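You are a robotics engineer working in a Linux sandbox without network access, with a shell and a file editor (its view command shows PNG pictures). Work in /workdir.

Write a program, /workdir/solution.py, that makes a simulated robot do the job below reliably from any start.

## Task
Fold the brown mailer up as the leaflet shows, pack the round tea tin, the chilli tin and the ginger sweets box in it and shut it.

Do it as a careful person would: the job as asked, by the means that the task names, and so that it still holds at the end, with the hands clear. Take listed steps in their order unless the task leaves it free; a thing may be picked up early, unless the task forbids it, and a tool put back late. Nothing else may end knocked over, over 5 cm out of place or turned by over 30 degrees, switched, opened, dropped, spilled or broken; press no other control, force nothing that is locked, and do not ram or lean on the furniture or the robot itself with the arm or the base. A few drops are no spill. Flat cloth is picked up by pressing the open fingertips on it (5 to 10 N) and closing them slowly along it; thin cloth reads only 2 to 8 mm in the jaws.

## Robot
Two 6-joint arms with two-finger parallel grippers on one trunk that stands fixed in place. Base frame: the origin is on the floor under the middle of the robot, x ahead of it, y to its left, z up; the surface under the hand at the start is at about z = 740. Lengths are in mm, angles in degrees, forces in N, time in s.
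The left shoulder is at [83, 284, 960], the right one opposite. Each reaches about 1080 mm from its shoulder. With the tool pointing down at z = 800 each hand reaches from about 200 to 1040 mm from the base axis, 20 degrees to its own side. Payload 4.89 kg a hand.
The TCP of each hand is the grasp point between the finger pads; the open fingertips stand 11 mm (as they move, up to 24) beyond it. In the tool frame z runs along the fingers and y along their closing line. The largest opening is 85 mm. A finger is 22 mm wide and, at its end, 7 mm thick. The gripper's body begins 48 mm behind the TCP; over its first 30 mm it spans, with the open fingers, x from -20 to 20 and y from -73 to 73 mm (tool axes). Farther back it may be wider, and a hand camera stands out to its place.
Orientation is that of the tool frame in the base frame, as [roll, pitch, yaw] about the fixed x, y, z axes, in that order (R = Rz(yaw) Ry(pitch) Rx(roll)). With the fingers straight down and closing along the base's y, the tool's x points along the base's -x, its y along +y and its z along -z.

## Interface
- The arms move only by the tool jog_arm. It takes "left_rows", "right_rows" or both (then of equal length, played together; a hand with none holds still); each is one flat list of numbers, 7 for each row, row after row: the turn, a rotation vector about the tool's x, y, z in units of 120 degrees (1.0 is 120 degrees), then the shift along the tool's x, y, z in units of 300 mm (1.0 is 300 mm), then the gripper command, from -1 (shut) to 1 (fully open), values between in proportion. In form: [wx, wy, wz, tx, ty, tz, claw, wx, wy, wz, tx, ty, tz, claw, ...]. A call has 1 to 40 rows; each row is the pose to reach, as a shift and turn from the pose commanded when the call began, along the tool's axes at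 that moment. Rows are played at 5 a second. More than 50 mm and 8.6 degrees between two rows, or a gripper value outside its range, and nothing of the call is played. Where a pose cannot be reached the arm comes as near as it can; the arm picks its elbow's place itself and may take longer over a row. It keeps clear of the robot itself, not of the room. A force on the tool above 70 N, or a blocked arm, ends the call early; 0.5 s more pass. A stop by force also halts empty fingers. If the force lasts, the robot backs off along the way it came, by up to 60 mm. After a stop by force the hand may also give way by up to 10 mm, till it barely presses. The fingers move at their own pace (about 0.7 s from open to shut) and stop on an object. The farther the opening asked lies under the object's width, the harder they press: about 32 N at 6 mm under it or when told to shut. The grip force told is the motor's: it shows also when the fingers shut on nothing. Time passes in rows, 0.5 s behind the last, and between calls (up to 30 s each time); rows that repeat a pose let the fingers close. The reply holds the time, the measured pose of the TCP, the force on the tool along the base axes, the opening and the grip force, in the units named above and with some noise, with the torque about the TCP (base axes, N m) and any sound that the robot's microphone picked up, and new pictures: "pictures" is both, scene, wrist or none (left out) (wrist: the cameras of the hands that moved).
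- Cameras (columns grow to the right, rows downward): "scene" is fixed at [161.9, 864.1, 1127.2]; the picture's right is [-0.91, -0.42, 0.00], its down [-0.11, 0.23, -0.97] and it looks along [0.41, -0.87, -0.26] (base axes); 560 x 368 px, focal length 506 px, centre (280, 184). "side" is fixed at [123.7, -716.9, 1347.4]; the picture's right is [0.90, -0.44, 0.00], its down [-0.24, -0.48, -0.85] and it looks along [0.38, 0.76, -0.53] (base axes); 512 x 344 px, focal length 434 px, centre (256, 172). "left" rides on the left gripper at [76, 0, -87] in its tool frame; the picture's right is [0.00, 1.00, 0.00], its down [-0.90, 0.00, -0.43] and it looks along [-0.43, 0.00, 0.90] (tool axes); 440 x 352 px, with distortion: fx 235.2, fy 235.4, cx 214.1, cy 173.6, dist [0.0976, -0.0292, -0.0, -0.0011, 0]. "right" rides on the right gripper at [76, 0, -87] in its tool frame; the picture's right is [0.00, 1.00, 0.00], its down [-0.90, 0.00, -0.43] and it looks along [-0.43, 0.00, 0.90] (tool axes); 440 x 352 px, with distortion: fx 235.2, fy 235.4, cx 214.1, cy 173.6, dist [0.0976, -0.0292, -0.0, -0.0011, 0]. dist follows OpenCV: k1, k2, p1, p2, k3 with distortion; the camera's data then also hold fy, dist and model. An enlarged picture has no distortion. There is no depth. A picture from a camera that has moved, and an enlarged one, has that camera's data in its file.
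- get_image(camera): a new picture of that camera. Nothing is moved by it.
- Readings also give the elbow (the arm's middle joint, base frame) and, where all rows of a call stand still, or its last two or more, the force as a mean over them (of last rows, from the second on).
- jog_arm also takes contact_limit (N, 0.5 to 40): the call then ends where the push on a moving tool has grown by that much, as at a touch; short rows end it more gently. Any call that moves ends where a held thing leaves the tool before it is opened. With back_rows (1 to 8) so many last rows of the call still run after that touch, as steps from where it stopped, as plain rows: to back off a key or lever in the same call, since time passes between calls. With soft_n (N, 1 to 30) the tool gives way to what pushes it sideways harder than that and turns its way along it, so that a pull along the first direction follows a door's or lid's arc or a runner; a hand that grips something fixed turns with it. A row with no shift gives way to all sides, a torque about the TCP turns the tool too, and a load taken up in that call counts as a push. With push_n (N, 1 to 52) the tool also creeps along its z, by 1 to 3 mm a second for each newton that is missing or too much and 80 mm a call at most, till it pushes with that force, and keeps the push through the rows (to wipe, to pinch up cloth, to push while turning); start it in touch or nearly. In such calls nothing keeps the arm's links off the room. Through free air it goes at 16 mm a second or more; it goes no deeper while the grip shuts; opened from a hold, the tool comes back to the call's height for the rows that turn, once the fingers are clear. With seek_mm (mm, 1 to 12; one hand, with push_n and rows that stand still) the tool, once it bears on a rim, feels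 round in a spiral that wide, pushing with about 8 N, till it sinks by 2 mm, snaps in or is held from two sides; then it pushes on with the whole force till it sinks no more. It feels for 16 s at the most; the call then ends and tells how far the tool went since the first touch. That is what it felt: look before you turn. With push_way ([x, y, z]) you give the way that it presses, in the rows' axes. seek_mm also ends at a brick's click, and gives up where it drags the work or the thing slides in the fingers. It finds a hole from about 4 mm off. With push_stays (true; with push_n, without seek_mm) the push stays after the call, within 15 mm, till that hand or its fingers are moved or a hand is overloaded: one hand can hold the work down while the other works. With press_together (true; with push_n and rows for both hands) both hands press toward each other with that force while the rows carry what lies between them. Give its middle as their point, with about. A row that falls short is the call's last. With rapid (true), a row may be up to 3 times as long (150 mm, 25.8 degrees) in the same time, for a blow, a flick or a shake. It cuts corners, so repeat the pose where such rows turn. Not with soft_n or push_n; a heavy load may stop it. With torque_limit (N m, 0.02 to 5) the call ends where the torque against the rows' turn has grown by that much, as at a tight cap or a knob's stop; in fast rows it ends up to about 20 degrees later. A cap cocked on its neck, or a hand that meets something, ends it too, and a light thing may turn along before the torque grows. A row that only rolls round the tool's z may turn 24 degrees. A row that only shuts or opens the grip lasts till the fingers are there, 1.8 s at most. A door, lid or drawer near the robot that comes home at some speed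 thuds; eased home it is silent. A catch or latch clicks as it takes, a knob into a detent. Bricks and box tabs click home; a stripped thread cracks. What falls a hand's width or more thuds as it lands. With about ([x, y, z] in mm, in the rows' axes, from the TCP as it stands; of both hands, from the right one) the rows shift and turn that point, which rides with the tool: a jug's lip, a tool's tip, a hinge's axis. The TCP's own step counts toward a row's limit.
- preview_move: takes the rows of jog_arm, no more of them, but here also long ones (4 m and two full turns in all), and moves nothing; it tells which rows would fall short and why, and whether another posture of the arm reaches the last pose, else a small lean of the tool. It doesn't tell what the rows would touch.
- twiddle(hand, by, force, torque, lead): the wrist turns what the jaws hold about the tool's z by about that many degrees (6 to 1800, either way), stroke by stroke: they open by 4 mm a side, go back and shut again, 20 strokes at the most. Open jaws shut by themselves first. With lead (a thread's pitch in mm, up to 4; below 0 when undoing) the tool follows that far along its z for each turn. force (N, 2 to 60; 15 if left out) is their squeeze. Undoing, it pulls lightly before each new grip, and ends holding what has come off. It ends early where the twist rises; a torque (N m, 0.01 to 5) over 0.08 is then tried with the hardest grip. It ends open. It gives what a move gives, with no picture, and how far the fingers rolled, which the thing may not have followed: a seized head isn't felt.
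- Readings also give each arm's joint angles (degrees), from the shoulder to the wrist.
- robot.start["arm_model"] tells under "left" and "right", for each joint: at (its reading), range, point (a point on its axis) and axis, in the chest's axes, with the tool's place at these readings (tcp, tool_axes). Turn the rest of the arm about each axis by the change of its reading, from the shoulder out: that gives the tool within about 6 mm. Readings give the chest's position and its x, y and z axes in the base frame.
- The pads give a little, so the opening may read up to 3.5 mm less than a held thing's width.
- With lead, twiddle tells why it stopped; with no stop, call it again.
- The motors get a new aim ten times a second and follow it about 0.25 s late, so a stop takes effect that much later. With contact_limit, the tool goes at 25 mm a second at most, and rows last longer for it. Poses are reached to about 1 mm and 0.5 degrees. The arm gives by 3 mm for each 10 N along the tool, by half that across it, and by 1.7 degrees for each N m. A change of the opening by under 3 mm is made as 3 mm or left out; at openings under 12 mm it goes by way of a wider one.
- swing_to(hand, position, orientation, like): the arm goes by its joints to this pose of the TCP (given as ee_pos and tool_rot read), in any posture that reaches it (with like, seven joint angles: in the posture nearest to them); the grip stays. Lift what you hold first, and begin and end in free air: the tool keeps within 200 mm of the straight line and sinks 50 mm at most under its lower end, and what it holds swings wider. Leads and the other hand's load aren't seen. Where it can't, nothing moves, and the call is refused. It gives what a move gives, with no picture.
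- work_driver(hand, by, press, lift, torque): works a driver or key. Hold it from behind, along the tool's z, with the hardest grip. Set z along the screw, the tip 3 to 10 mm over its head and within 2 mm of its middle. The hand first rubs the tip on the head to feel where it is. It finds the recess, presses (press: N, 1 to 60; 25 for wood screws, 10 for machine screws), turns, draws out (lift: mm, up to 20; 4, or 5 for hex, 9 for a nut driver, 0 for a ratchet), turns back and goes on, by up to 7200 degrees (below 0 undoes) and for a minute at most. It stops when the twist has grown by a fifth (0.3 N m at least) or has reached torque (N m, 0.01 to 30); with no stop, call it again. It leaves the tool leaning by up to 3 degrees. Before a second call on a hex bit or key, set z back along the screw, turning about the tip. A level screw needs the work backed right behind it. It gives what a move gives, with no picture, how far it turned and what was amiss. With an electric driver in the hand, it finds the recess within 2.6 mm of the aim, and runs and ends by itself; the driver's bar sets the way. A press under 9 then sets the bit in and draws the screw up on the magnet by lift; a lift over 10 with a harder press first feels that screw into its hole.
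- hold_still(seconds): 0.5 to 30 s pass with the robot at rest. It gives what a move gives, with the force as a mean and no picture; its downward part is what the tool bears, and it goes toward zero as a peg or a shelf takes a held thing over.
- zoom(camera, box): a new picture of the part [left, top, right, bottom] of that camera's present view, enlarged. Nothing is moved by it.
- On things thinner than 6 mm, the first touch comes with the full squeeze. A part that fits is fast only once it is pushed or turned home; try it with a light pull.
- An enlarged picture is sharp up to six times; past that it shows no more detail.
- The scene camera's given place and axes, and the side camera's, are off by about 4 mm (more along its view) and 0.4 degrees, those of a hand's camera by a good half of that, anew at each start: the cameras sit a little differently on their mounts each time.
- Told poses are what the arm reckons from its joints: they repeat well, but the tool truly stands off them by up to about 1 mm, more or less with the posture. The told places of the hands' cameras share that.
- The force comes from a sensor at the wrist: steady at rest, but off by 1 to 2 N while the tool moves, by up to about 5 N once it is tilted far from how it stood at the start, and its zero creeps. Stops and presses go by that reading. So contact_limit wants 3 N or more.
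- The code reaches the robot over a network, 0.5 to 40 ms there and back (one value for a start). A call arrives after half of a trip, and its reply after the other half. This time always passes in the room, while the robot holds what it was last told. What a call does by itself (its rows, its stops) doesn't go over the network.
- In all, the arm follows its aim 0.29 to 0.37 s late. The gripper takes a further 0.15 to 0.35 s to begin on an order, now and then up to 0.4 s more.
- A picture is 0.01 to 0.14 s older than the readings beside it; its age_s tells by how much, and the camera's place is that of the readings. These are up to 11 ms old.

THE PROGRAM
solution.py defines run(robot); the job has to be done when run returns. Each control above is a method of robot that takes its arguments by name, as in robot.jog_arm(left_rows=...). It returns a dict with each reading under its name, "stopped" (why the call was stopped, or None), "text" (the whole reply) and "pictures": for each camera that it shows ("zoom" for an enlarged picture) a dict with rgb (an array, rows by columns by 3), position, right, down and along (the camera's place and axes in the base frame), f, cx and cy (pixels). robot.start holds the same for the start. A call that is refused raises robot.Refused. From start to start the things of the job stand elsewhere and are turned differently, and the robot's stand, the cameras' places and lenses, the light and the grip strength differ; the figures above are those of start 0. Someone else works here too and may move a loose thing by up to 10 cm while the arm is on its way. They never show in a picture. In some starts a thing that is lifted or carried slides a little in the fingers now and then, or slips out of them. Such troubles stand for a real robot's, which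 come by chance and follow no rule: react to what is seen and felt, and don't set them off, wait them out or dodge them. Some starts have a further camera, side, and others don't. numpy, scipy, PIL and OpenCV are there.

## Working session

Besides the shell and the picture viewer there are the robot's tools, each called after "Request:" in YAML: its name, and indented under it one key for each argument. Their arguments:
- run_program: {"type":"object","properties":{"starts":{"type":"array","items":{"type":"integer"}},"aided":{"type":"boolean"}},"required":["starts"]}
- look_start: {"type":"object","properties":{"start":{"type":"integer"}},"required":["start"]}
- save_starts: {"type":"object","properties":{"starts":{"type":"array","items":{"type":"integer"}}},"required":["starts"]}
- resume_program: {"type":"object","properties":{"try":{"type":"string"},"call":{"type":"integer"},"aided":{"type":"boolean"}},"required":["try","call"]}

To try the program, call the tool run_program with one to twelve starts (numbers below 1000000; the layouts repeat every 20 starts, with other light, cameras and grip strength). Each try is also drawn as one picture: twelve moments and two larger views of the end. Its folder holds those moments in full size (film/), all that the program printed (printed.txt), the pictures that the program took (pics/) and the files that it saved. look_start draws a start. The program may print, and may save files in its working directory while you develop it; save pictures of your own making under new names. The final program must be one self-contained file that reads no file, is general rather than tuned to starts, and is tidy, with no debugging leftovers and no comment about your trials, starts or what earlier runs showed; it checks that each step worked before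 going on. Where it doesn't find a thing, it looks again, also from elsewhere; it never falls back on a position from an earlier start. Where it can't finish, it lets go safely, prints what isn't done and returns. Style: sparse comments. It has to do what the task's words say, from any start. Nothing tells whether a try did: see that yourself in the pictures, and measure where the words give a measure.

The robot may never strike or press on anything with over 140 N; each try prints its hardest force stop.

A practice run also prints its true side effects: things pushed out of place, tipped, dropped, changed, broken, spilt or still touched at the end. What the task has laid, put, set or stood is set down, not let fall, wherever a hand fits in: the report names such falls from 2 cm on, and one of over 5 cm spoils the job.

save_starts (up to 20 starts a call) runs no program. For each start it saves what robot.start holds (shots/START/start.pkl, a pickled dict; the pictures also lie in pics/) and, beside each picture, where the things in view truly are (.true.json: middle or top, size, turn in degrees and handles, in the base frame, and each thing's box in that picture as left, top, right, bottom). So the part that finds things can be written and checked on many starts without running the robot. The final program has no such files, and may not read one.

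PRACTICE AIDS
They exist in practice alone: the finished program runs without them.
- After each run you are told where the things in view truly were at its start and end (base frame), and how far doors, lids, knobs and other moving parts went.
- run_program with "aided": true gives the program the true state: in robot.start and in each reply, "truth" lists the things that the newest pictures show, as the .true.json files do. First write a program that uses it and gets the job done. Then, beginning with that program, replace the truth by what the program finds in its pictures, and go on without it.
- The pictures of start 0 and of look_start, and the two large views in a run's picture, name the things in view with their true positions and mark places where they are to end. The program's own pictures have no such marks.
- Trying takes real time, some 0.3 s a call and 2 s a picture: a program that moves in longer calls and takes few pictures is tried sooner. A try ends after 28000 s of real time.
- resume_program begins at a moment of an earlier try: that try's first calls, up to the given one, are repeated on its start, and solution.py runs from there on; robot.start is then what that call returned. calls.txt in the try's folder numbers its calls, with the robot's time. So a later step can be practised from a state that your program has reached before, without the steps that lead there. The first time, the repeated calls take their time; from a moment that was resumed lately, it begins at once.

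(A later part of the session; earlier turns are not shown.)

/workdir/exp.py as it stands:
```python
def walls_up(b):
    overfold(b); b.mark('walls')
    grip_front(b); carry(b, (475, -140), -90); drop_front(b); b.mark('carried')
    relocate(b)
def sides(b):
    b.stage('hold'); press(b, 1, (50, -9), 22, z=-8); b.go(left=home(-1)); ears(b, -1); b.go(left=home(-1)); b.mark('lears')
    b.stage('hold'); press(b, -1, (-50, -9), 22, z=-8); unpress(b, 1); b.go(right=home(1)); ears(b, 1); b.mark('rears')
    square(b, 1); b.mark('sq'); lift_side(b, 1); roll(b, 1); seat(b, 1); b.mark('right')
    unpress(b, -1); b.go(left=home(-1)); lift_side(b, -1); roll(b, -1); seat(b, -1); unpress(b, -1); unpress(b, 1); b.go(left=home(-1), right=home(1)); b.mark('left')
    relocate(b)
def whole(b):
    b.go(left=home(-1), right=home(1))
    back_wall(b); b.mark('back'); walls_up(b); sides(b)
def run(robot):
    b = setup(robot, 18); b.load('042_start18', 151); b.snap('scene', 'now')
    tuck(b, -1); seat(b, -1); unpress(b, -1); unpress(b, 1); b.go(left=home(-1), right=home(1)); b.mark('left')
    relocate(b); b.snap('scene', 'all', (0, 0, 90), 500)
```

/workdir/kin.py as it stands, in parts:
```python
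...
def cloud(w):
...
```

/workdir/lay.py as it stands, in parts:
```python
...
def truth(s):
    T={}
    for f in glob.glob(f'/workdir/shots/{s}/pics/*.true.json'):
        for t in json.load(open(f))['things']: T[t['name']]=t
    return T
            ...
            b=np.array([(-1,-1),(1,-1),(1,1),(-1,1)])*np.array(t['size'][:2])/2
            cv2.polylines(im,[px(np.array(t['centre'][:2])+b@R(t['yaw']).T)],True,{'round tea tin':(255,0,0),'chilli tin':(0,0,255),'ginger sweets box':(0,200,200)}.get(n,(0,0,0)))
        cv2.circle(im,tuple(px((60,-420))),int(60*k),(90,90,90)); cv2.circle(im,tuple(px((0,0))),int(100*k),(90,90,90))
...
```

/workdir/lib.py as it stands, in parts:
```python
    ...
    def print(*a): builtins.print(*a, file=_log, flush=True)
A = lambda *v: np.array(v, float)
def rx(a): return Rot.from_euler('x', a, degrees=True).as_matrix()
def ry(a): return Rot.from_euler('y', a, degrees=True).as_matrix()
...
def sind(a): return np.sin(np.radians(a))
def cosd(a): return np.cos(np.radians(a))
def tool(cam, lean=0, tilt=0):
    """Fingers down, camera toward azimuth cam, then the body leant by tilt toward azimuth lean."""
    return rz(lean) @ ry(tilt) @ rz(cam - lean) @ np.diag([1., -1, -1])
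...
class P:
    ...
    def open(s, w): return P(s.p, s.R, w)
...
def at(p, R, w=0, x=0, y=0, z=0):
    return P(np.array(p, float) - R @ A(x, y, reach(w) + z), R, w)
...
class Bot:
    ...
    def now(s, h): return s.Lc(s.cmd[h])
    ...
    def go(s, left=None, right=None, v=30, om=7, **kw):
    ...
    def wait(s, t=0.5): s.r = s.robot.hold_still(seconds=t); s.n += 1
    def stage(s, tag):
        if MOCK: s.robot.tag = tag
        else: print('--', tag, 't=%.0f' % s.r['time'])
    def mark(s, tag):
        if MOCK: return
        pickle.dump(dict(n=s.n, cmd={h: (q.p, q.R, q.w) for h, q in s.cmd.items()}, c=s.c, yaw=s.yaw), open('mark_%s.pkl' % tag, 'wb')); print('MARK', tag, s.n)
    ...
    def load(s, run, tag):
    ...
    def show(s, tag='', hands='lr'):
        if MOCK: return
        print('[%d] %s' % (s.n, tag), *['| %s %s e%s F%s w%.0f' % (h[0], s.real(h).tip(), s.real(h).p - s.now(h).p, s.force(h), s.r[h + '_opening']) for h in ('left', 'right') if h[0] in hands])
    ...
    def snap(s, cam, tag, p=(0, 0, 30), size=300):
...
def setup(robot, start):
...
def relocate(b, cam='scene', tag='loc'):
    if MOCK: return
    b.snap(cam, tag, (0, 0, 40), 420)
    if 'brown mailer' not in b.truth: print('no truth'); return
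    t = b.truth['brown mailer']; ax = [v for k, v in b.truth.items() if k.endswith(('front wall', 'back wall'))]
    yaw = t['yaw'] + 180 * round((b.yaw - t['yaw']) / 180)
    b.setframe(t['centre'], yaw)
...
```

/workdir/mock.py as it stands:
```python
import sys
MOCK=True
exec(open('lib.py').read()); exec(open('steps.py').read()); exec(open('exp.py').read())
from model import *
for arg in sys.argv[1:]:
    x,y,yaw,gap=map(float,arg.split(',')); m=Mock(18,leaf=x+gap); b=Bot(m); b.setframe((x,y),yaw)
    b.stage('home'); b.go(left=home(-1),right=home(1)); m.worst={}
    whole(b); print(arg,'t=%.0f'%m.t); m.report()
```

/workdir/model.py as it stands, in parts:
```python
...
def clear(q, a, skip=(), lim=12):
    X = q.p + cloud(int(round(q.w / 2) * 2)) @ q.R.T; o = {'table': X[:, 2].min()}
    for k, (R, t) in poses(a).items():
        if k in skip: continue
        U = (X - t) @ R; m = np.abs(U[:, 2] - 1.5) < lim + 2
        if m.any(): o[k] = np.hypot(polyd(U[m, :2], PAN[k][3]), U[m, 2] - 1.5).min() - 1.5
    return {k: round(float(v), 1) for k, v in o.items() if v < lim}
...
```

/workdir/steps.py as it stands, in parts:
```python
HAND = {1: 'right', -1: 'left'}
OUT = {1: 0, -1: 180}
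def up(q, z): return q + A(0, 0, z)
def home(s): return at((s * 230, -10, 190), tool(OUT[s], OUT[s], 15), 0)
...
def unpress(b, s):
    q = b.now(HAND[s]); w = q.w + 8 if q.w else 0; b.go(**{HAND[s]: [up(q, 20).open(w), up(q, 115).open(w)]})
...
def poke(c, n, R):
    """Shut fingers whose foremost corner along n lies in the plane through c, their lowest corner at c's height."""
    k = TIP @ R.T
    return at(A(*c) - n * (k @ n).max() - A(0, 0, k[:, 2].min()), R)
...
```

View /workdir/v/m.png

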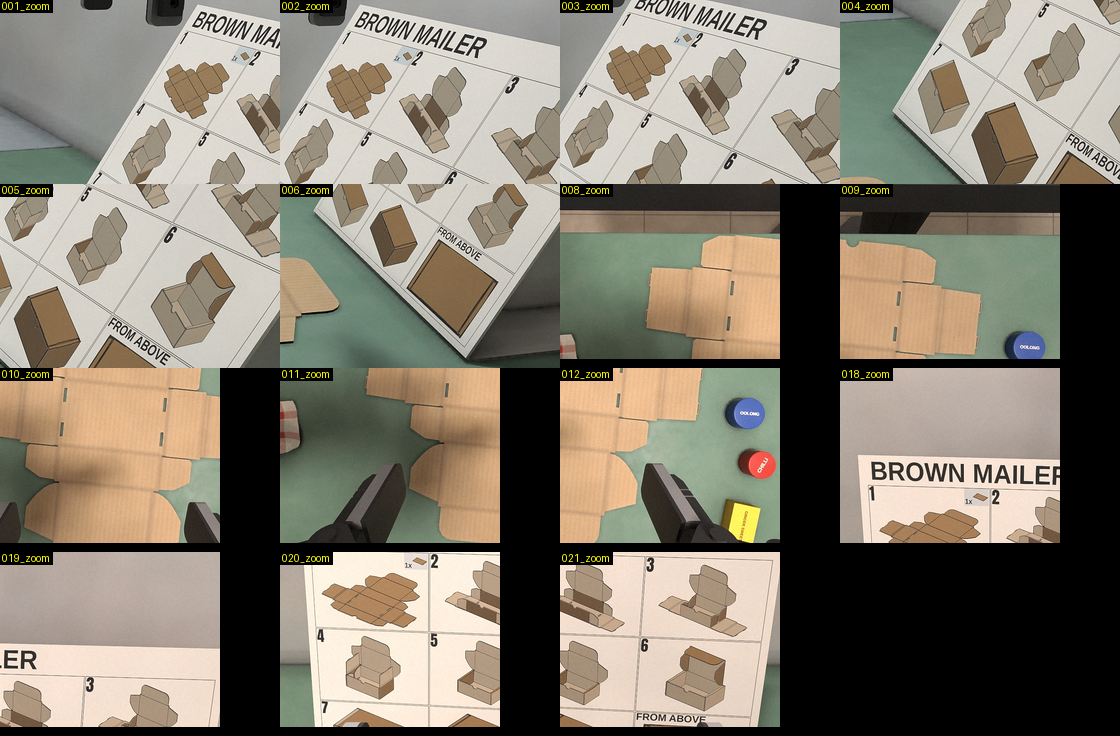

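```bash
cd /workdir && cat kin.py | head -70; python3 - <<'E'
from kin import *
for w in (0,42,48,56,76):
    c=cloud(w); tip=c[:,2].max(); d=tip-c[:,2]
    print(w,'tip %.1f'%tip,[ (k,round(float(np.abs(c[d<=k,1]).max())),round(float(np.abs(c[d<=k,0]).max()))) for k in (5,10,20,30,35,40,45,50,55,60,70,80,100)])
E
```

```text
import numpy as np, pickle
from scipy.spatial.transform import Rotation as Rot
IDX = [0, 1, 3, 4, 5, 6]
def rod(a, t):
    K = np.array([[0, -a[2], a[1]], [a[2], 0, -a[0]], [-a[1], a[0], 0]])
    return np.eye(3) + np.sin(t) * K + (1 - np.cos(t)) * K @ K
class Arm:
    def __init__(s, start, h):
        m = start['arm_model'][h]; c = np.array(start['chest position'])
        s.q0 = np.array(m['at'])[IDX]; s.rng = np.array(m['range'])[IDX]
        s.P = np.array(m['point'])[IDX] + c; s.A = np.array(m['axis'])[IDX]; s.A /= np.linalg.norm(s.A, axis=1)[:, None]
        s.tcp = np.array(m['tcp']) + c; s.R = np.array(m['tool_axes']).T; s.h = h
    def fk(s, q):
        R, t = np.eye(3), np.zeros(3); P, Ax = [], []
        for i in range(6):
            P.append(R @ s.P[i] + t); Ax.append(R @ s.A[i])
            Ri = rod(s.A[i], np.radians(q[i] - s.q0[i]))
            t = t + R @ (s.P[i] - Ri @ s.P[i]); R = R @ Ri
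        return R @ s.tcp + t, R @ s.R, np.array(P), np.array(Ax)
    def ik(s, p, R, q):
        q = np.array(q, float)
        for _ in range(40):
            p0, R0, P, Ax = s.fk(q)
            e = np.r_[p - p0, 300 * Rot.from_matrix(R @ R0.T).as_rotvec()]
            if np.abs(e).max() < 0.05: break
            J = np.vstack([np.cross(Ax, p0 - P).T, 300 * Ax.T])
            d = J.T @ np.linalg.solve(J @ J.T + 25 * np.eye(6), e)
            q += np.degrees(d) * min(1, 0.3 / np.abs(d).max())
        return q, np.abs(e).max()
    def caps(s, q):
        p, R, P, Ax = s.fk(q)
        u = lambda v: v / np.linalg.norm(v)
        n = u(P[1] - P[0]); up = np.array([0, 0, 1.]); el = P[2] + 131 * n; a = u(el - P[1]); f = u(P[3] - P[2]); z = R[:, 2]; c = P[5] - 100 * z; w = u(c - P[4])
        return dict(shoulder=(P[0] - 100 * up, P[0] + 20 * up, 60), sh2=(P[1] - 100 * n, P[1] + 20 * n, 60), upper=(P[1], P[1] + 400 * a, 50),
                    elbow=(P[2] + 20 * n, P[2] + 140 * n, 55), fore=(P[2] + 10 * f, P[2] + 390 * f, 38), w1=(P[3] - 20 * n, P[3] + 120 * n, 40),
                    w2=(P[4] - 10 * w, P[4] + 110 * w, 40), w2b=(c - 20 * z, c + 60 * z, 40), hand=(p - 142 * z, p - 60 * z, 40))
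def segdist(a, b, c, d):
    t = np.linspace(0, 1, 25)[:, None]; X = a + (b - a) * t; v = d - c
    k = np.clip((X - c) @ v / max(v @ v, 1e-9), 0, 1)[:, None]
    return np.linalg.norm(X - c - k * v, axis=1).min()
def capdist(A, B):
    return sorted((segdist(a[0], a[1], b[0], b[1]) - a[2] - b[2], i, j) for i, a in A.items() for j, b in B.items())
from functools import lru_cache
from scipy.spatial import cKDTree
def _box(lo, hi, st=6):
    g = [np.linspace(a, b, max(2, int(np.ceil((b - a) / st)) + 1)) for a, b in zip(lo, hi)]
    X = np.stack(np.meshgrid(*g, indexing='ij'), -1).reshape(-1, 3)
    return X[((X == lo) | (X == hi)).any(1)]
@lru_cache(200)
def cloud(w):
    r = 11 + np.sqrt(57.5**2 - (37 - (85 - w) / 2)**2) - 44; h = w / 2
    t = np.arctan2(44, 37) - np.arctan2(r + 33, 37 - (85 - w) / 2); t = -t
    D = (30.6 + 31.7 * np.cos(t - 0.119), -83.5 + 31.7 * np.sin(t - 0.119)); K = (h + 25.5, r - 51); F = (h + 7.7, r - 44.5)
    def link(a, b, hx, rad):
        a, b = np.array(a), np.array(b); o = []
        for k in np.linspace(0, 1, int(np.linalg.norm(b - a) / 6) + 2):
            c = a + (b - a) * k
            o += [(x, c[0] + rad * np.cos(p), c[1] + rad * np.sin(p)) for x in np.linspace(-hx, hx, 4) for p in np.arange(0, 6.28, 1.047)]
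        return np.array(o)
    f = np.vstack([_box((-11, h, r - 37.5), (11, h + 6.5, r), 4), _box((-7, h + 6.5, r - 42), (7, h + 13, r - 6.5)), link(K, D, 14, 6), link(K, F, 14, 6), link((13.2, -77.5), F, 19.5, 6), link((30.6, -83.5), D, 12, 6)])
    cyl = np.array([(37.5 * np.cos(p), 37.5 * np.sin(p), z) for p in np.arange(0, 6.28, .2) for z in np.arange(-155, -100, 7)])
    return np.vstack([f, f * (1, -1, 1), _box((-30, -42, -103), (30, 42, -75)), _box((-15, -13, -75), (15, 13, -50)), cyl, _box((-54, -16, -121), (-30, 16, -85)), _box((66, -15, -118), (100, 15, -85)), _box((37, -5, -112), (66, 5, -102))])
def ptseg(X, c):
    v = c[1] - c[0]; k = np.clip((X - c[0]) @ v / (v @ v), 0, 1)[:, None]
    return np.linalg.norm(X - c[0] - k * v, axis=1).min() - c[2]
def geom(arm, q, w):
    p, R, _, _ = arm.fk(q); c = arm.caps(q); c.pop('hand')
    return c, p + cloud(int(round(w / 2) * 2)) @ R.T
def pairdist(a, b):
    o = capdist(a[0], b[0])[:1]
0 tip 24.2 [(5, 6, 11), (10, 13, 11), (20, 13, 11), (30, 13, 11), (35, 13, 11), (40, 13, 20), (45, 24, 20), (50, 29, 20), (55, 32, 20), (60, 40, 20), (70, 47, 20), (80, 55, 20), (100, 61, 30)]
42 tip 22.4 [(5, 28, 11), (10, 34, 11), (20, 34, 11), (30, 34, 11), (35, 34, 11), (40, 34, 20), (45, 45, 20), (50, 50, 20), (55, 52, 20), (60, 54, 20), (70, 58, 20), (80, 61, 20), (100, 67, 30)]
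48 tip 21.4 [(5, 30, 11), (10, 37, 11), (20, 37, 11), (30, 37, 11), (35, 37, 11), (40, 37, 20), (45, 48, 20), (50, 53, 20), (55, 56, 20), (60, 57, 20), (70, 60, 20), (80, 63, 20), (100, 67, 30)]
56 tip 19.9 [(5, 34, 11), (10, 41, 11), (20, 41, 11), (30, 41, 11), (35, 41, 11), (40, 41, 20), (45, 52, 20), (50, 57, 20), (55, 60, 20), (60, 61, 20), (70, 63, 20), (80, 64, 20), (100, 68, 30)]
76 tip 14.4 [(5, 44, 11), (10, 51, 11), (20, 51, 11), (30, 51, 11), (35, 51, 11), (40, 51, 20), (45, 62, 20), (50, 67, 20), (55, 70, 20), (60, 70, 20), (70, 70, 20), (80, 70, 20), (100, 70, 100)]
```

```bash
cd /workdir && cat >> steps.py <<'E'
GOODS = {'round tea tin': (49, 22), 'ginger sweets box': (42, 20), 'chilli tin': (43, 24)}
def fetch(b, name, p, cam, spot):
    w, h = GOODS[name]; b.stage('fetch ' + name)
    G = at((p[0], p[1], h - 13), tool(cam, cam, 15), w); D = at((*spot, h - 10), tool(270, 270, 15), w)
    b.go(left=[up(G, 90).open(w + 20), up(G, 20).open(w + 20), G.open(w + 20)] + [G.open(w - 10)] * 5); b.show('grasp', 'l')
    b.go(left=[q.open(w - 10) for q in (up(G, 80), up(D, 80), up(D, 8))]); b.show('over', 'l')
    b.go(left=up(D, -3).open(w - 10), contact_limit=4); b.show('down', 'l')
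    D = b.now('left')
    b.go(left=[D.open(w + 5)] * 4 + [up(D, 30).open(w + 5)])
def nudge(b, x0, x1, y):
    N = lambda x, z=11: at((x, y, z), tool(270, 270, 15))
    b.go(left=[N(x0, 42)] * 4 + [N(x0)]); b.go(left=[N(x1), N(x1), N(x1 + np.sign(x0 - x1) * 4), N(x1 + np.sign(x0 - x1) * 4, 100)], v=8); b.show('nudged', 'l')
def pack(b, where):
    fetch(b, 'round tea tin', *where['round tea tin'], (-17, 23)); nudge(b, 25, -8, 23)
    fetch(b, 'ginger sweets box', *where['ginger sweets box'], (20, 1)); nudge(b, -17, 15, 0)
    fetch(b, 'chilli tin', *where['chilli tin'], (-12, -13)); b.go(left=up(b.now('left'), 70))
def hold_wall(b, s, z=55):
    H = lambda z: at((s * 84.6, -10, z), tool(270, OUT[s], 30), y=-s * 6.5)
    b.go(**{HAND[s]: [H(130) + A(s * 20, 0, 0), H(68)]}); b.go(**{HAND[s]: H(z)}, v=5)
def wing_pose(s, e):
    d, n = A(s * cosd(e), -sind(e), 0), A(-s * sind(e), -cosd(e), 0)
    R = rx(np.interp(e, [0, 90, 150], [-10, 20, 45])) @ ry(s * np.interp(e, [0, 90, 150], [45, 38, 15])) @ tool(270)
    return poke(A(s * 77, 55 - 5 * cosd(e), 104) + 37 * d - 1.5 * n, n, R)
def wing(b, s, top=150, hold=5):
    h = HAND[s]; b.stage('wing%+d' % s); q = wing_pose(s, -20) + A(0, 10, 0)
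    b.go(**{h: [q + A(s * 60, -80, 50), q + A(s * 60, 0, 20), q] + [wing_pose(s, e) for e in np.arange(-15, top, 10)] + [wing_pose(s, top)] * 2}); b.show('wing', h[0])
    b.wait(hold); b.snap('scene', 'wing', (s * 50, 20, 110), 300); q = wing_pose(s, 65)
    b.go(**{h: [wing_pose(s, e) for e in np.arange(top - 12, 65, -12)] + [q, q + A(s * 60, -30, 40)]})
    b.snap('scene', 'wingrel', (0, 20, 110), 350)
def along(a): return A(0, -sind(a), cosd(a))
def lid_edge(th): return A(0, 55, 60.5) + 104.3 * along(th)
def flap(b, top=100):
    b.stage('flap')
    G = lambda f, w=0, r=24: at(lid_edge(0) + A(45, 0, 0) + r * along(f), rx(f) @ tool(0, 0, 40), w)
    b.go(right=[G(0, 40, 85) + A(40, -60, 0), G(0, 40, 85), G(0, 40)] + [G(0)] * 5); b.show('grasp', 'r')
    b.go(right=[G(f) for f in np.arange(6, top, 6)] + [G(top)] * 2); b.show('folded', 'r'); b.snap('scene', 'flap', (0, 20, 130), 350)
    b.go(right=[G(f) for f in np.arange(top - 6, 61, -6)] + [G(60, 30)] * 4 + [G(60, 30, 75) + A(40, 0, 0)]); b.snap('scene', 'flaprel', (0, 20, 130), 350)
def cage(th, f, lean, r=30):
    """The front finger on the flap, the rear one on the lid."""
    p = lid_edge(th) + r * along(th + f) + 1.5 * along(th + f - 90); m = along(th - 90); c = along(lean - 90)
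    w = np.clip(((lid_edge(th) - p) @ m + 1.5) / (c @ m), 40, 80)
    return at(p + c * w / 2, rx(lean) @ tool(0), w)
CAGE = lambda th: cage(th, np.interp(th, [0, 25, 45, 54, 70], [58, 75, 100, 115, 113]), np.interp(th, [25, 54, 70], [0, 6, 14]))
def shut(b):
    b.stage('shut'); S = lambda t: (b.show(t, 'r'), b.snap('scene', t.replace(' ', ''), (0, 0, 90), 320))
    b.go(right=[up(CAGE(0), 45) + A(100, -40, 0), up(CAGE(0), 45), CAGE(0)]); lo = 0
    for hi in (24, 40, 54, 62, 70):
        b.go(right=[CAGE(t) for t in np.arange(lo + 2, hi + 1, 2)] + [CAGE(hi)] * 2, v=10); S('th %d' % hi); lo = hi
    T = lambda th, u, w: at(A(0, 55, 60.5) + u * along(th) + 1.5 * along(th - 90), rx(np.interp(th, [70, 80], [14, 0])) @ tool(0), w, y=-w / 2)
    b.mark('in')
    b.go(right=[T(70, 50, 80)] * 3 + [T(t, 50 + (t - 70), 80) for t in np.arange(72, 91, 2)] + [T(90, 70, 80)] * 2, v=10); S('th 90')
    b.go(right=[up(T(90, 70, 80), -4)] * 3, v=3); S('press'); b.wait(20)
    b.go(right=[up(T(90, 70, 80), 10), up(T(90, 70, 80), 110)], v=15); S('off')
E
cat > t8.py <<'E'
MOCK=True
exec(open('lib.py').read()); exec(open('steps.py').read())
from model import *
base=dict(front=89,back=89,Rfe=90,Rbe=90,Lfe=90,Lbe=90,Rout=90,Rtop=90,Rin=90,Lout=90,Ltop=90,Lin=90)
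print(tool(0)@A(0,1,0))
for n,sp in (('round tea tin',(-17,23)),('ginger sweets box',(20,1)),('chilli tin',(-12,-13))):
    w,h=GOODS[n]; print(n,clear(at((*sp,h-10),tool(270,270,15),w).open(w+5),base))
for e in (-20,0,30,60,90,120,150): print('wing',e,clear(wing_pose(1,e),dict(base,Rwing=e,flap=58,Lwing=85,lid=3*cosd(e))))
for f in (0,50,100): print('flap',f,clear(at(lid_edge(0) + A(45, 0, 0) + 24 * along(f), rx(f) @ tool(0, 0, 40), 3),dict(base,flap=f,Lwing=85)))
for th in (0,12,24,40,54,62,70): q=CAGE(th); print('cage',th,round(q.w),clear(q,dict(base,lid=th,flap=np.interp(th, [0, 25, 45, 54, 70], [58, 75, 100, 115, 113]),Rwing=90,Lwing=90)))
print('hold',clear(at((-84.6, -10, 62.3), tool(270, 180, 30), y=6.5),dict(base,Lwing=80,flap=100)))
E
python3 t8.py
python3 - <<'E'
s=open('/workdir/exp.py').read()
s=s[:s.index('def whole(')]+"""def closing(b):
    hold_wall(b, 1); wing(b, -1); b.go(left=home(-1)); hold_wall(b, -1); unpress(b, 1); b.go(right=home(1)); b.mark('lwing')
    flap(b); b.mark('flap'); wing(b, 1); unpress(b, -1); b.go(left=home(-1)); b.mark('rwing'); shut(b); b.go(right=home(1)); b.mark('shut')
def whole(b):
    pack(b, {'round tea tin': ((-290, 0), 270), 'chilli tin': ((-350, 90), 270), 'ginger sweets box': ((-250, 140), 290)}); b.go(left=home(-1)); closing(b)
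def run(robot):
    b = setup(robot, 18); b.load('043_start18', 'left'); b.snap('scene', 'now')
    loc = lambda n: b.M.T @ (A(*b.T[n]['centre']) - b.c)
    pack(b, {n: (loc(n), 270 + (b.T[n]['yaw'] - b.yaw) % 180 - 90 if 'box' in n else 270) for n in GOODS})
    b.go(left=home(-1)); b.snap('scene', 'packed', (0, 0, 30), 300); b.go(left=at((0, -60, 230), tool(90, 270, 20), 85)); b.snap('left', 'packed', (0, 0, 20), 260)
    print({n: (b.M.T @ (A(*t['centre']) - b.c), t['yaw'] - b.yaw) for n, t in b.truth.items() if n in GOODS}); b.go(left=home(-1)); b.mark('packed')
    relocate(b); closing(b)
"""
open('/workdir/exp.py','w').write(s)
E
python3 mock.py 475,-140,-90,300 475,-60,-90,290
```

```text
[0.0 -1.0 0.0]
round tea tin {'table': 10.1, 'base': 7.1, 'lid': 7.1, 'Lout': 10.3, 'Ltop': 4.2, 'Lin': 4.2}
ginger sweets box {'table': 8.1, 'base': 5.1, 'Rfe': 8.2, 'Rout': 9.6, 'Rtop': 3.0, 'Rin': 3.0}
chilli tin {'table': 11.9, 'base': 8.9, 'front': 7.6, 'Ltop': 11.9, 'Lin': 11.9}
wing -20 {'Rwing': -1.4}
wing 0 {'Rwing': -1.5}
wing 30 {'Rwing': -1.4}
wing 60 {'Rwing': -1.0}
wing 90 {'Rwing': -0.0}
wing 120 {'Rwing': 0.1}
wing 150 {'Rwing': -0.4}
flap 0 {'flap': -1.4}
flap 50 {'flap': -1.5}
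flap 100 {'flap': -0.0}
cage 0 40 {'flap': -1.5}
cage 12 40 {'lid': 10.2, 'flap': -1.3}
cage 24 40 {'lid': 4.8, 'flap': -1.0}
cage 40 40 {'lid': -1.0, 'flap': -0.4}
cage 54 44 {'lid': -1.0, 'flap': 0.4}
cage 62 48 {'lid': -1.0, 'flap': 0.3}
cage 70 53 {'front': 5.4, 'lid': -0.5, 'flap': 0.7}
hold {'flap': 7.8, 'Lfe': 7.8, 'Lwing': 1.5, 'Lout': 2.2, 'Ltop': -0.0, 'Lin': 1.7}
475,-140,-90,300 t=164
   flap       lim -34 r3 | self -1 r:sh2/w2 | table -21 r
   wing+1     lim -1 r2 | self 4 r:sh2/w2
475,-60,-90,290 t=164
   flap       lim -24 r3 | table -23 r
   wing+1     lim 6 r2
```

```bash
cd /workdir && python3 - <<'E'
s=open('steps.py').read()
s=s.replace("R = rx(np.interp(e, [0, 90, 150], [-10, 20, 45])) @ ry(s * np.interp(e, [0, 90, 150], [45, 38, 15])) @ tool(270)","R = rx(np.interp(e, [0, 90, 150], [-10, 12, 20] if s > 0 else [-10, 20, 45])) @ ry(s * np.interp(e, [0, 90, 150], [45, 25, 0] if s > 0 else [45, 38, 15])) @ tool(270)")
a=s.index("def flap("); b=s.index("def cage(")
s=s[:a]+'''def flap(b, top=100):
    b.stage('flap')
    G = lambda f, w=0, r=24: at(lid_edge(-8 * f / top) + A(-45, 0, 0) + r * along(f - 8 * f / top), rx(f - 8 * f / top) @ tool(180, 180, 40), w)
    b.go(left=[G(0, 40, 85) + A(-40, -60, 0), G(0, 40, 85), G(0, 40)] + [G(0)] * 5); b.show('grasp', 'l')
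    b.go(left=[G(f) for f in np.arange(6, top, 6)] + [G(top)] * 2); b.show('folded', 'l'); b.snap('scene', 'flap', (0, 20, 130), 350)
    b.go(left=[G(f) for f in np.arange(top - 6, 61, -6)] + [G(60, 30)] * 4 + [G(60, 30, 75) + A(-40, 0, 0)]); b.snap('scene', 'flaprel', (0, 20, 130), 350)
'''+s[b:]
a=s.index("def cage("); t=s[a:]
t=t.replace("tool(0)","tool(180)").replace("right=","left=").replace("b.show(t, 'r')","b.show(t, 'l')").replace("y=-w / 2","y=w / 2").replace("A(100, -40, 0)","A(-100, -40, 0)")
s=s[:a]+t
s=s.replace("def hold_wall(b, s, z=55):\n    H = lambda z: at((s * 84.6, -10, z), tool(270, OUT[s], 30), y=-s * 6.5)","def hold_wall(b, s, z=55):\n    H = lambda z: at((s * 85.5, -12, z), tool(270, OUT[s], 30), y=-s * 6.5)")
open('steps.py','w').write(s)
s=open('exp.py').read()
a=s.index("def closing("); b=s.index("def whole(")
s=s[:a]+'''def closing(b):
    hold_wall(b, -1); wing(b, 1); b.go(right=home(1)); hold_wall(b, 1); unpress(b, -1); b.go(left=home(-1)); b.mark('rwing')
    flap(b); b.mark('flap'); wing(b, -1); unpress(b, 1); b.go(right=home(1)); b.mark('lwing'); shut(b); b.go(left=home(-1)); b.mark('shut')
'''+s[b:]
open('exp.py','w').write(s)
E
cat > t8.py <<'E'
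MOCK=True
exec(open('lib.py').read()); exec(open('steps.py').read())
from model import *
base=dict(front=89,back=89,Rfe=90,Rbe=90,Lfe=90,Lbe=90,Rout=90,Rtop=90,Rin=90,Lout=90,Ltop=90,Lin=90)
for e in (-20,0,30,60,90,120,150): print('wing',e,clear(wing_pose(1,e),dict(base,Rwing=e,lid=3*cosd(e))), clear(wing_pose(-1,e),dict(base,Lwing=e,flap=58,lid=3*cosd(e))))
E
python3 t8.py; python3 mock.py 475,-140,-90,300 475,-60,-90,170
```

```text
wing -20 {'Rwing': -1.4} {'Lwing': -1.4}
wing 0 {'Rwing': -1.5} {'Lwing': -1.5}
wing 30 {'Rwing': -1.4} {'Lwing': -1.4}
wing 60 {'Rwing': -1.0} {'Lwing': -1.0}
wing 90 {'Rwing': -0.0} {'Lwing': -0.0}
wing 120 {'Rwing': 0.0} {'Lwing': 0.1}
wing 150 {'Rwing': -1.0} {'Lwing': -0.4}
475,-140,-90,300 t=164
   flap       table 6 l
475,-60,-90,170 t=164
   fetch ginger sweets box leaf 17 l
   flap       lim -1 l3 | table 6 l
```

```bash
cd /workdir && python3 - <<'E'
s=open('steps.py').read()
s=s.replace("R = rx(np.interp(e, [0, 90, 150], [-10, 12, 20] if s > 0 else [-10, 20, 45])) @ ry(s * np.interp(e, [0, 90, 150], [45, 25, 0] if s > 0 else [45, 38, 15])) @ tool(270)","R = rx(np.interp(e, [0, 90, 150], [-10, 12, 22])) @ ry(s * np.interp(e, [0, 90, 150], [45, 25, 0])) @ tool(270)")
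a=s.index("def flap("); b=s.index("def cage(")
s=s[:a]+'''def flap(b, top=85):
    b.stage('flap')
    G = lambda f, w=0, r=24: at(lid_edge(-10 * f / top) + A(-10, 0, 0) + r * along(f - 10 * f / top), rx(f - 10 * f / top) @ tool(180, 180, 15), w)
    b.go(left=[G(0, 40, 85) + A(-60, -70, 0), G(0, 40, 85), G(0, 40)] + [G(0)] * 5); b.show('grasp', 'l')
    b.go(left=[G(f) for f in np.arange(6, top, 6)] + [G(top)] * 2); b.show('folded', 'l'); b.snap('scene', 'flap', (0, 20, 130), 350)
    b.go(left=[G(f) for f in np.arange(top - 6, 49, -6)] + [G(48, 30)] * 4 + [G(48, 30, 75)]); b.snap('scene', 'flaprel', (0, 20, 130), 350)
'''+s[b:]
s=s.replace("[0, 25, 45, 54, 70], [58, 75, 100, 115, 113]","[0, 22, 42, 54, 70], [46, 70, 100, 115, 113]")
s=s.replace("[up(CAGE(0), 45) + A(-100, -40, 0), up(CAGE(0), 45), CAGE(0)]","[up(CAGE(0), 40) + A(0, -40, 0), up(CAGE(0), 40), CAGE(0)]")
open('steps.py','w').write(s)
s=open('exp.py').read()
s=s.replace("flap(b); b.mark('flap'); wing(b, -1); unpress(b, 1); b.go(right=home(1)); b.mark('lwing'); shut(b)","wing(b, -1); b.mark('lwing'); flap(b); unpress(b, 1); b.go(right=home(1)); b.mark('flap'); shut(b)")
open('exp.py','w').write(s)
E
python3 mock.py 475,-140,-90,300 475,-60,-90,170
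```

```text
475,-140,-90,300 t=162
   flap       self 42 l:fore/hand
475,-60,-90,170 t=162
   fetch ginger sweets box leaf 17 l
```

Request:
resume_program:
  try: "043_start18"
  call: 170
  aided: true

```text
start 18: the program ran to its end; ended at 606 s after 70 calls; force stops 0; side effects: none; picture: runs/044_start18/film.png
truly, at the start (base frame, mm): brown mailer middle [460.0, -147.0, 741.0], turned -88.0 degrees; round tea tin middle [468.0, 153.0, 751.0], turned 128.0 degrees; brown mailer inside top [464.0, -147.0, 743.0], turned -88.0 degrees; chilli tin middle [572.0, 208.0, 752.0], turned 128.0 degrees; ginger sweets box middle [619.0, 106.0, 750.0], turned -68.0 degrees; brown mailer right back ear middle [546.0, -253.0, 741.0], turned to 0.0 degrees (shut 90.0, open 0.0); brown mailer right lid wing middle [629.0, -240.0, 741.0], turned to 0.0 degrees (shut 90.0, open 0.0); brown mailer right outer wall middle [464.0, -265.0, 741.0], turned to -0.0 degrees (shut 90.0, open 0.0); brown mailer right wall top middle [465.0, -298.0, 741.0], turned to 0.0 degrees (shut 90.0, open 0.0); brown mailer right inner wall middle [467.0, -330.0, 741.0], turned to 0.0 degrees (shut 90.0, open 0.0); brown mailer back wall middle [543.0, -144.0, 741.0], turned to -0.0 degrees (shut 90.0, open 0.0); brown mailer lid middle [625.0, -141.0, 741.0], turned to -0.0 degrees (shut 90.0, open 0.0); brown mailer right front ear middle [382.0, -259.0, 741.0], turned to -0.0 degrees (shut 90.0, open 0.0); brown mailer tuck flap middle [703.0, -138.0, 741.0], turned to -0.0 degrees (shut 90.0, open 0.0); brown mailer front wall middle [377.0, -150.0, 741.0], turned to 0.0 degrees (shut 90.0, open 0.0); mailer leaflet middle [864.0, -226.0, 873.0], turned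 -85.0 degrees
truly, at the end (base frame, mm): brown mailer middle [384.0, -208.0, 742.0], turned -130.0 degrees; round tea tin middle [438.0, -186.0, 754.0], turned 108.0 degrees; brown mailer inside top [387.0, -210.0, 743.0], turned -130.0 degrees; chilli tin middle [572.0, 208.0, 752.0], turned 128.0 degrees; ginger sweets box middle [538.0, 157.0, 750.0], turned -5.0 degrees; brown mailer left lid wing middle [456.0, -141.0, 835.0], turned to -11.7 degrees (shut 90.0, open 0.0); brown mailer left wall top middle [439.0, -143.0, 800.0], turned to 95.0 degrees (shut 90.0, open 0.0); brown mailer tuck flap middle [346.0, -176.0, 881.0], turned to -14.4 degrees (shut 90.0, open 0.0); brown mailer left front ear middle [415.0, -123.0, 770.0], turned to 89.5 degrees (shut 90.0, open 0.0); brown mailer left outer wall middle [441.0, -140.0, 771.0], turned to 89.6 degrees (shut 90.0, open 0.0); brown mailer left inner wall middle [436.0, -145.0, 771.0], turned to 85.2 degrees (shut 90.0, open 0.0); brown mailer lid middle [391.0, -214.0, 831.0], turned to 53.6 degrees (shut 90.0, open 0.0); brown mailer front wall middle [342.0, -173.0, 771.0], turned to 89.6 degrees (shut 90.0, open 0.0); brown mailer right lid wing middle [329.0, -290.0, 834.0], turned to -10.7 degrees (shut 90.0, open 0.0); brown mailer back wall middle [424.0, -242.0, 771.0], turned to 91.3 degrees (shut 90.0, open 0.0); brown mailer right wall top middle [328.0, -273.0, 800.0], turned to 95.0 degrees (shut 90.0, open 0.0)
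truly, parts that move: brown mailer right back ear turns from 90 (shut) to 0 (open) degrees: 0 at the start, 0 to 89.8 on the way, 89.5 at the end; brown mailer right lid wing turns from 90 (shut) to 0 (open) degrees: 0 at the start, -25.4 to 1 on the way, -10.7 at the end; brown mailer right outer wall turns from 90 (shut) to 0 (open) degrees: -0 at the start, -0 to 90.3 on the way, 89.6 at the end; brown mailer right wall top turns from 90 (shut) to 0 (open) degrees: 0 at the start, 0 to 95.6 on the way, 95 at the end; brown mailer right inner wall turns from 90 (shut) to 0 (open) degrees: 0 at the start, 0 to 86.7 on the way, 84.7 at the end; brown mailer back wall turns from 90 (shut) to 0 (open) degrees: -0 at the start, -0 to 91.3 on the way, 91.3 at the end; brown mailer lid turns from 90 (shut) to 0 (open) degrees: -0 at the start, -1.9 to 89.2 on the way, 53.6 at the end; brown mailer right front ear turns from 90 (shut) to 0 (open) degrees: -0 at the start, -0 to 90 on the way, 89.5 at the end
```

```bash
cd /workdir && ./L | cut -c1-300; ./M 5 0.5
```

```text
/workdir/runs/044_start18
   <171 now> box [1.0 1.0 1.0 0.0 0.0], Lfront ear 90, Linner 91, Louter 90, Ltop 88, Rback ear 90, Rfront ear 90, Rinner 86, Router 90, Rtop 93
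-- fetch round tea tin t=420
[172] grasp | l [-295.1 -9.9 8.6] e[-0.1 0.2 -0.3] F[-0.5 0.4 0.6] w49
[173] over | l [-17.1 22.3 20.1] e[-0.1 -0.7 0.2] F[-1.0 0.3 0.4] w49
[174] down | l [-16.8 22.9 11.2] e[0.0 0.0 0.0] F[-0.8 0.1 0.9] w49
[177] nudged | l [-4.4 22.6 99.2] e[-0.4 -0.3 -0.8] F[-0.9 0.5 0.1] w0
-- fetch ginger sweets box t=441
[178] grasp | l [-248.7 140.2 6.7] e[-0.7 -0.7 -0.3] F[-0.7 -0.5 -0.4] w42
[179] over | l [24.0 2.3 40.0] e[3.4 1.0 21.8] F[-2.8 -1.1 43.3] w43
[180] down | l [23.9 2.1 27.9] e[0.0 0.0 0.0] F[-1.0 -1.1 3.5] w48
[183] nudged | l [11.3 -0.3 102.5] e[0.4 0.3 0.1] F[-1.1 0.3 -0.8] w46
-- fetch chilli tin t=460
[184] grasp | l [-343.4 95.1 34.7] e[4.5 1.0 24.4] F[2.4 -4.4 49.8] w36
[185] over | l [-12.3 -12.6 21.3] e[-0.1 0.1 0.4] F[-1.2 -0.2 0.8] w33
[186] down | l [-12.4 -12.6 10.5] e[-0.2 -0.0 0.6] F[-1.0 -0.2 0.9] w33
   <190 packed> box [147.0 -65.0 1.0 -15.0 0.0], back 90, Ltop 91
   <192 packed> 
{'round tea tin': (array([102.0, -24.0, 14.0]), 211.0), 'chilli tin': (array([-350.0, 94.0, 12.0]), 218.0), 'ginger sweets box': (array([-299.0, 60.0, 10.0]), 85.0)}
MARK packed 193
   <194 loc> 
-- wing+1 t=490
[198] wing | r [51.3 28.8 108.5] e[-0.4 -0.3 0.4] F[0.1 -1.5 -2.2] w0
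   <200 wing> box [-95.2 -19.3 1.0 -22.0 0.0], front 90, Linner 88
   <202 wingrel> 
MARK rwing 207
-- wing-1 t=522
[208] wing | l [-51.5 29.2 107.7] e[0.4 0.1 -0.4] F[-1.2 -0.1 0.6] w0
   <210 wing> box [-79.5 -4.7 1.0 -15.0 0.0]
   <212 wingrel> 
MARK lwing 212
-- flap t=539
[213] grasp | l [-9.6 55.9 190.6] e[0.8 0.8 0.8] F[-0.3 0.4 4.6] w36
  [214] ['stopped in row 16 (left hand): the held thing left the tool; the commanded pose is now the measured one']
[215] folded | l [-10.0 49.1 170.3] e[0.3 0.1 0.6] F[-6.6 0.3 6.2] w35
   <216 flap> box [-80.3 2.3 47.0 -6.0 55.0], lid 75, Rlid wing -15, Rtop 95, tuck flap -6
   <218 flaprel> box [-83.8 -19.4 2.0 -7.0 0.0], lid 34, Rlid wing -3, tuck flap -14
MARK flap 220
-- shut t=558
[222] th 24 | l [0.0 3.2 152.0] e[0.1 0.5 -1.5] F[-0.7 0.4 0.0] w39
   <223 th24> 
[224] th 40 | l [0.2 -13.6 119.0] e[0.3 0.1 -1.4] F[-0.5 -0.2 0.4] w39
   <225 th40> Ltop 95, lid 49
[226] th 54 | l [1.3 -15.2 95.0] e[1.2 -0.3 -0.0] F[-0.9 -0.4 4.2] w45
   <227 th54> box [-82.6 -20.1 2.0 -8.0 0.0], lid 66, Rlid wing -8
[228] th 62 | l [0.5 -17.3 85.2] e[0.4 -0.1 1.4] F[-1.3 -1.2 6.1] w48
   <229 th62> lid 79, Rlid wing -17
[230] th 70 | l [1.1 -19.4 75.3] e[1.1 -1.9 2.7] F[-1.3 -3.6 9.4] w53
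   <231 th70> box [-82.6 -20.1 5.0 -8.0 3.0], lid 89, Rinner 85, Rlid wing -24
MARK in 231
[232] th 90 | l [0.7 -53.5 65.4] e[0.7 1.5 2.5] F[0.0 2.7 7.2] w82
   <233 th90> box [-72.2 -35.9 2.0 -18.0 0.0], lid 84, Rlid wing -22
[234] press | l [0.8 -52.8 63.8] e[0.8 2.0 4.8] F[-1.4 3.3 12.7] w83
   <235 press> lid 87, Rlid wing -24
  [237] ['stopped in row 3 (left hand): the held thing left the tool; the commanded pose is now the measured one']
[238] off | l [-0.1 -54.7 171.8] e[-0.1 0.3 -0.1] F[0.1 0.0 -0.3] w80
   <239 off> box [-70.7 -49.0 2.0 -25.0 0.0], back 91, Llid wing -12, lid 54, Rlid wing -11
MARK shut 240
```

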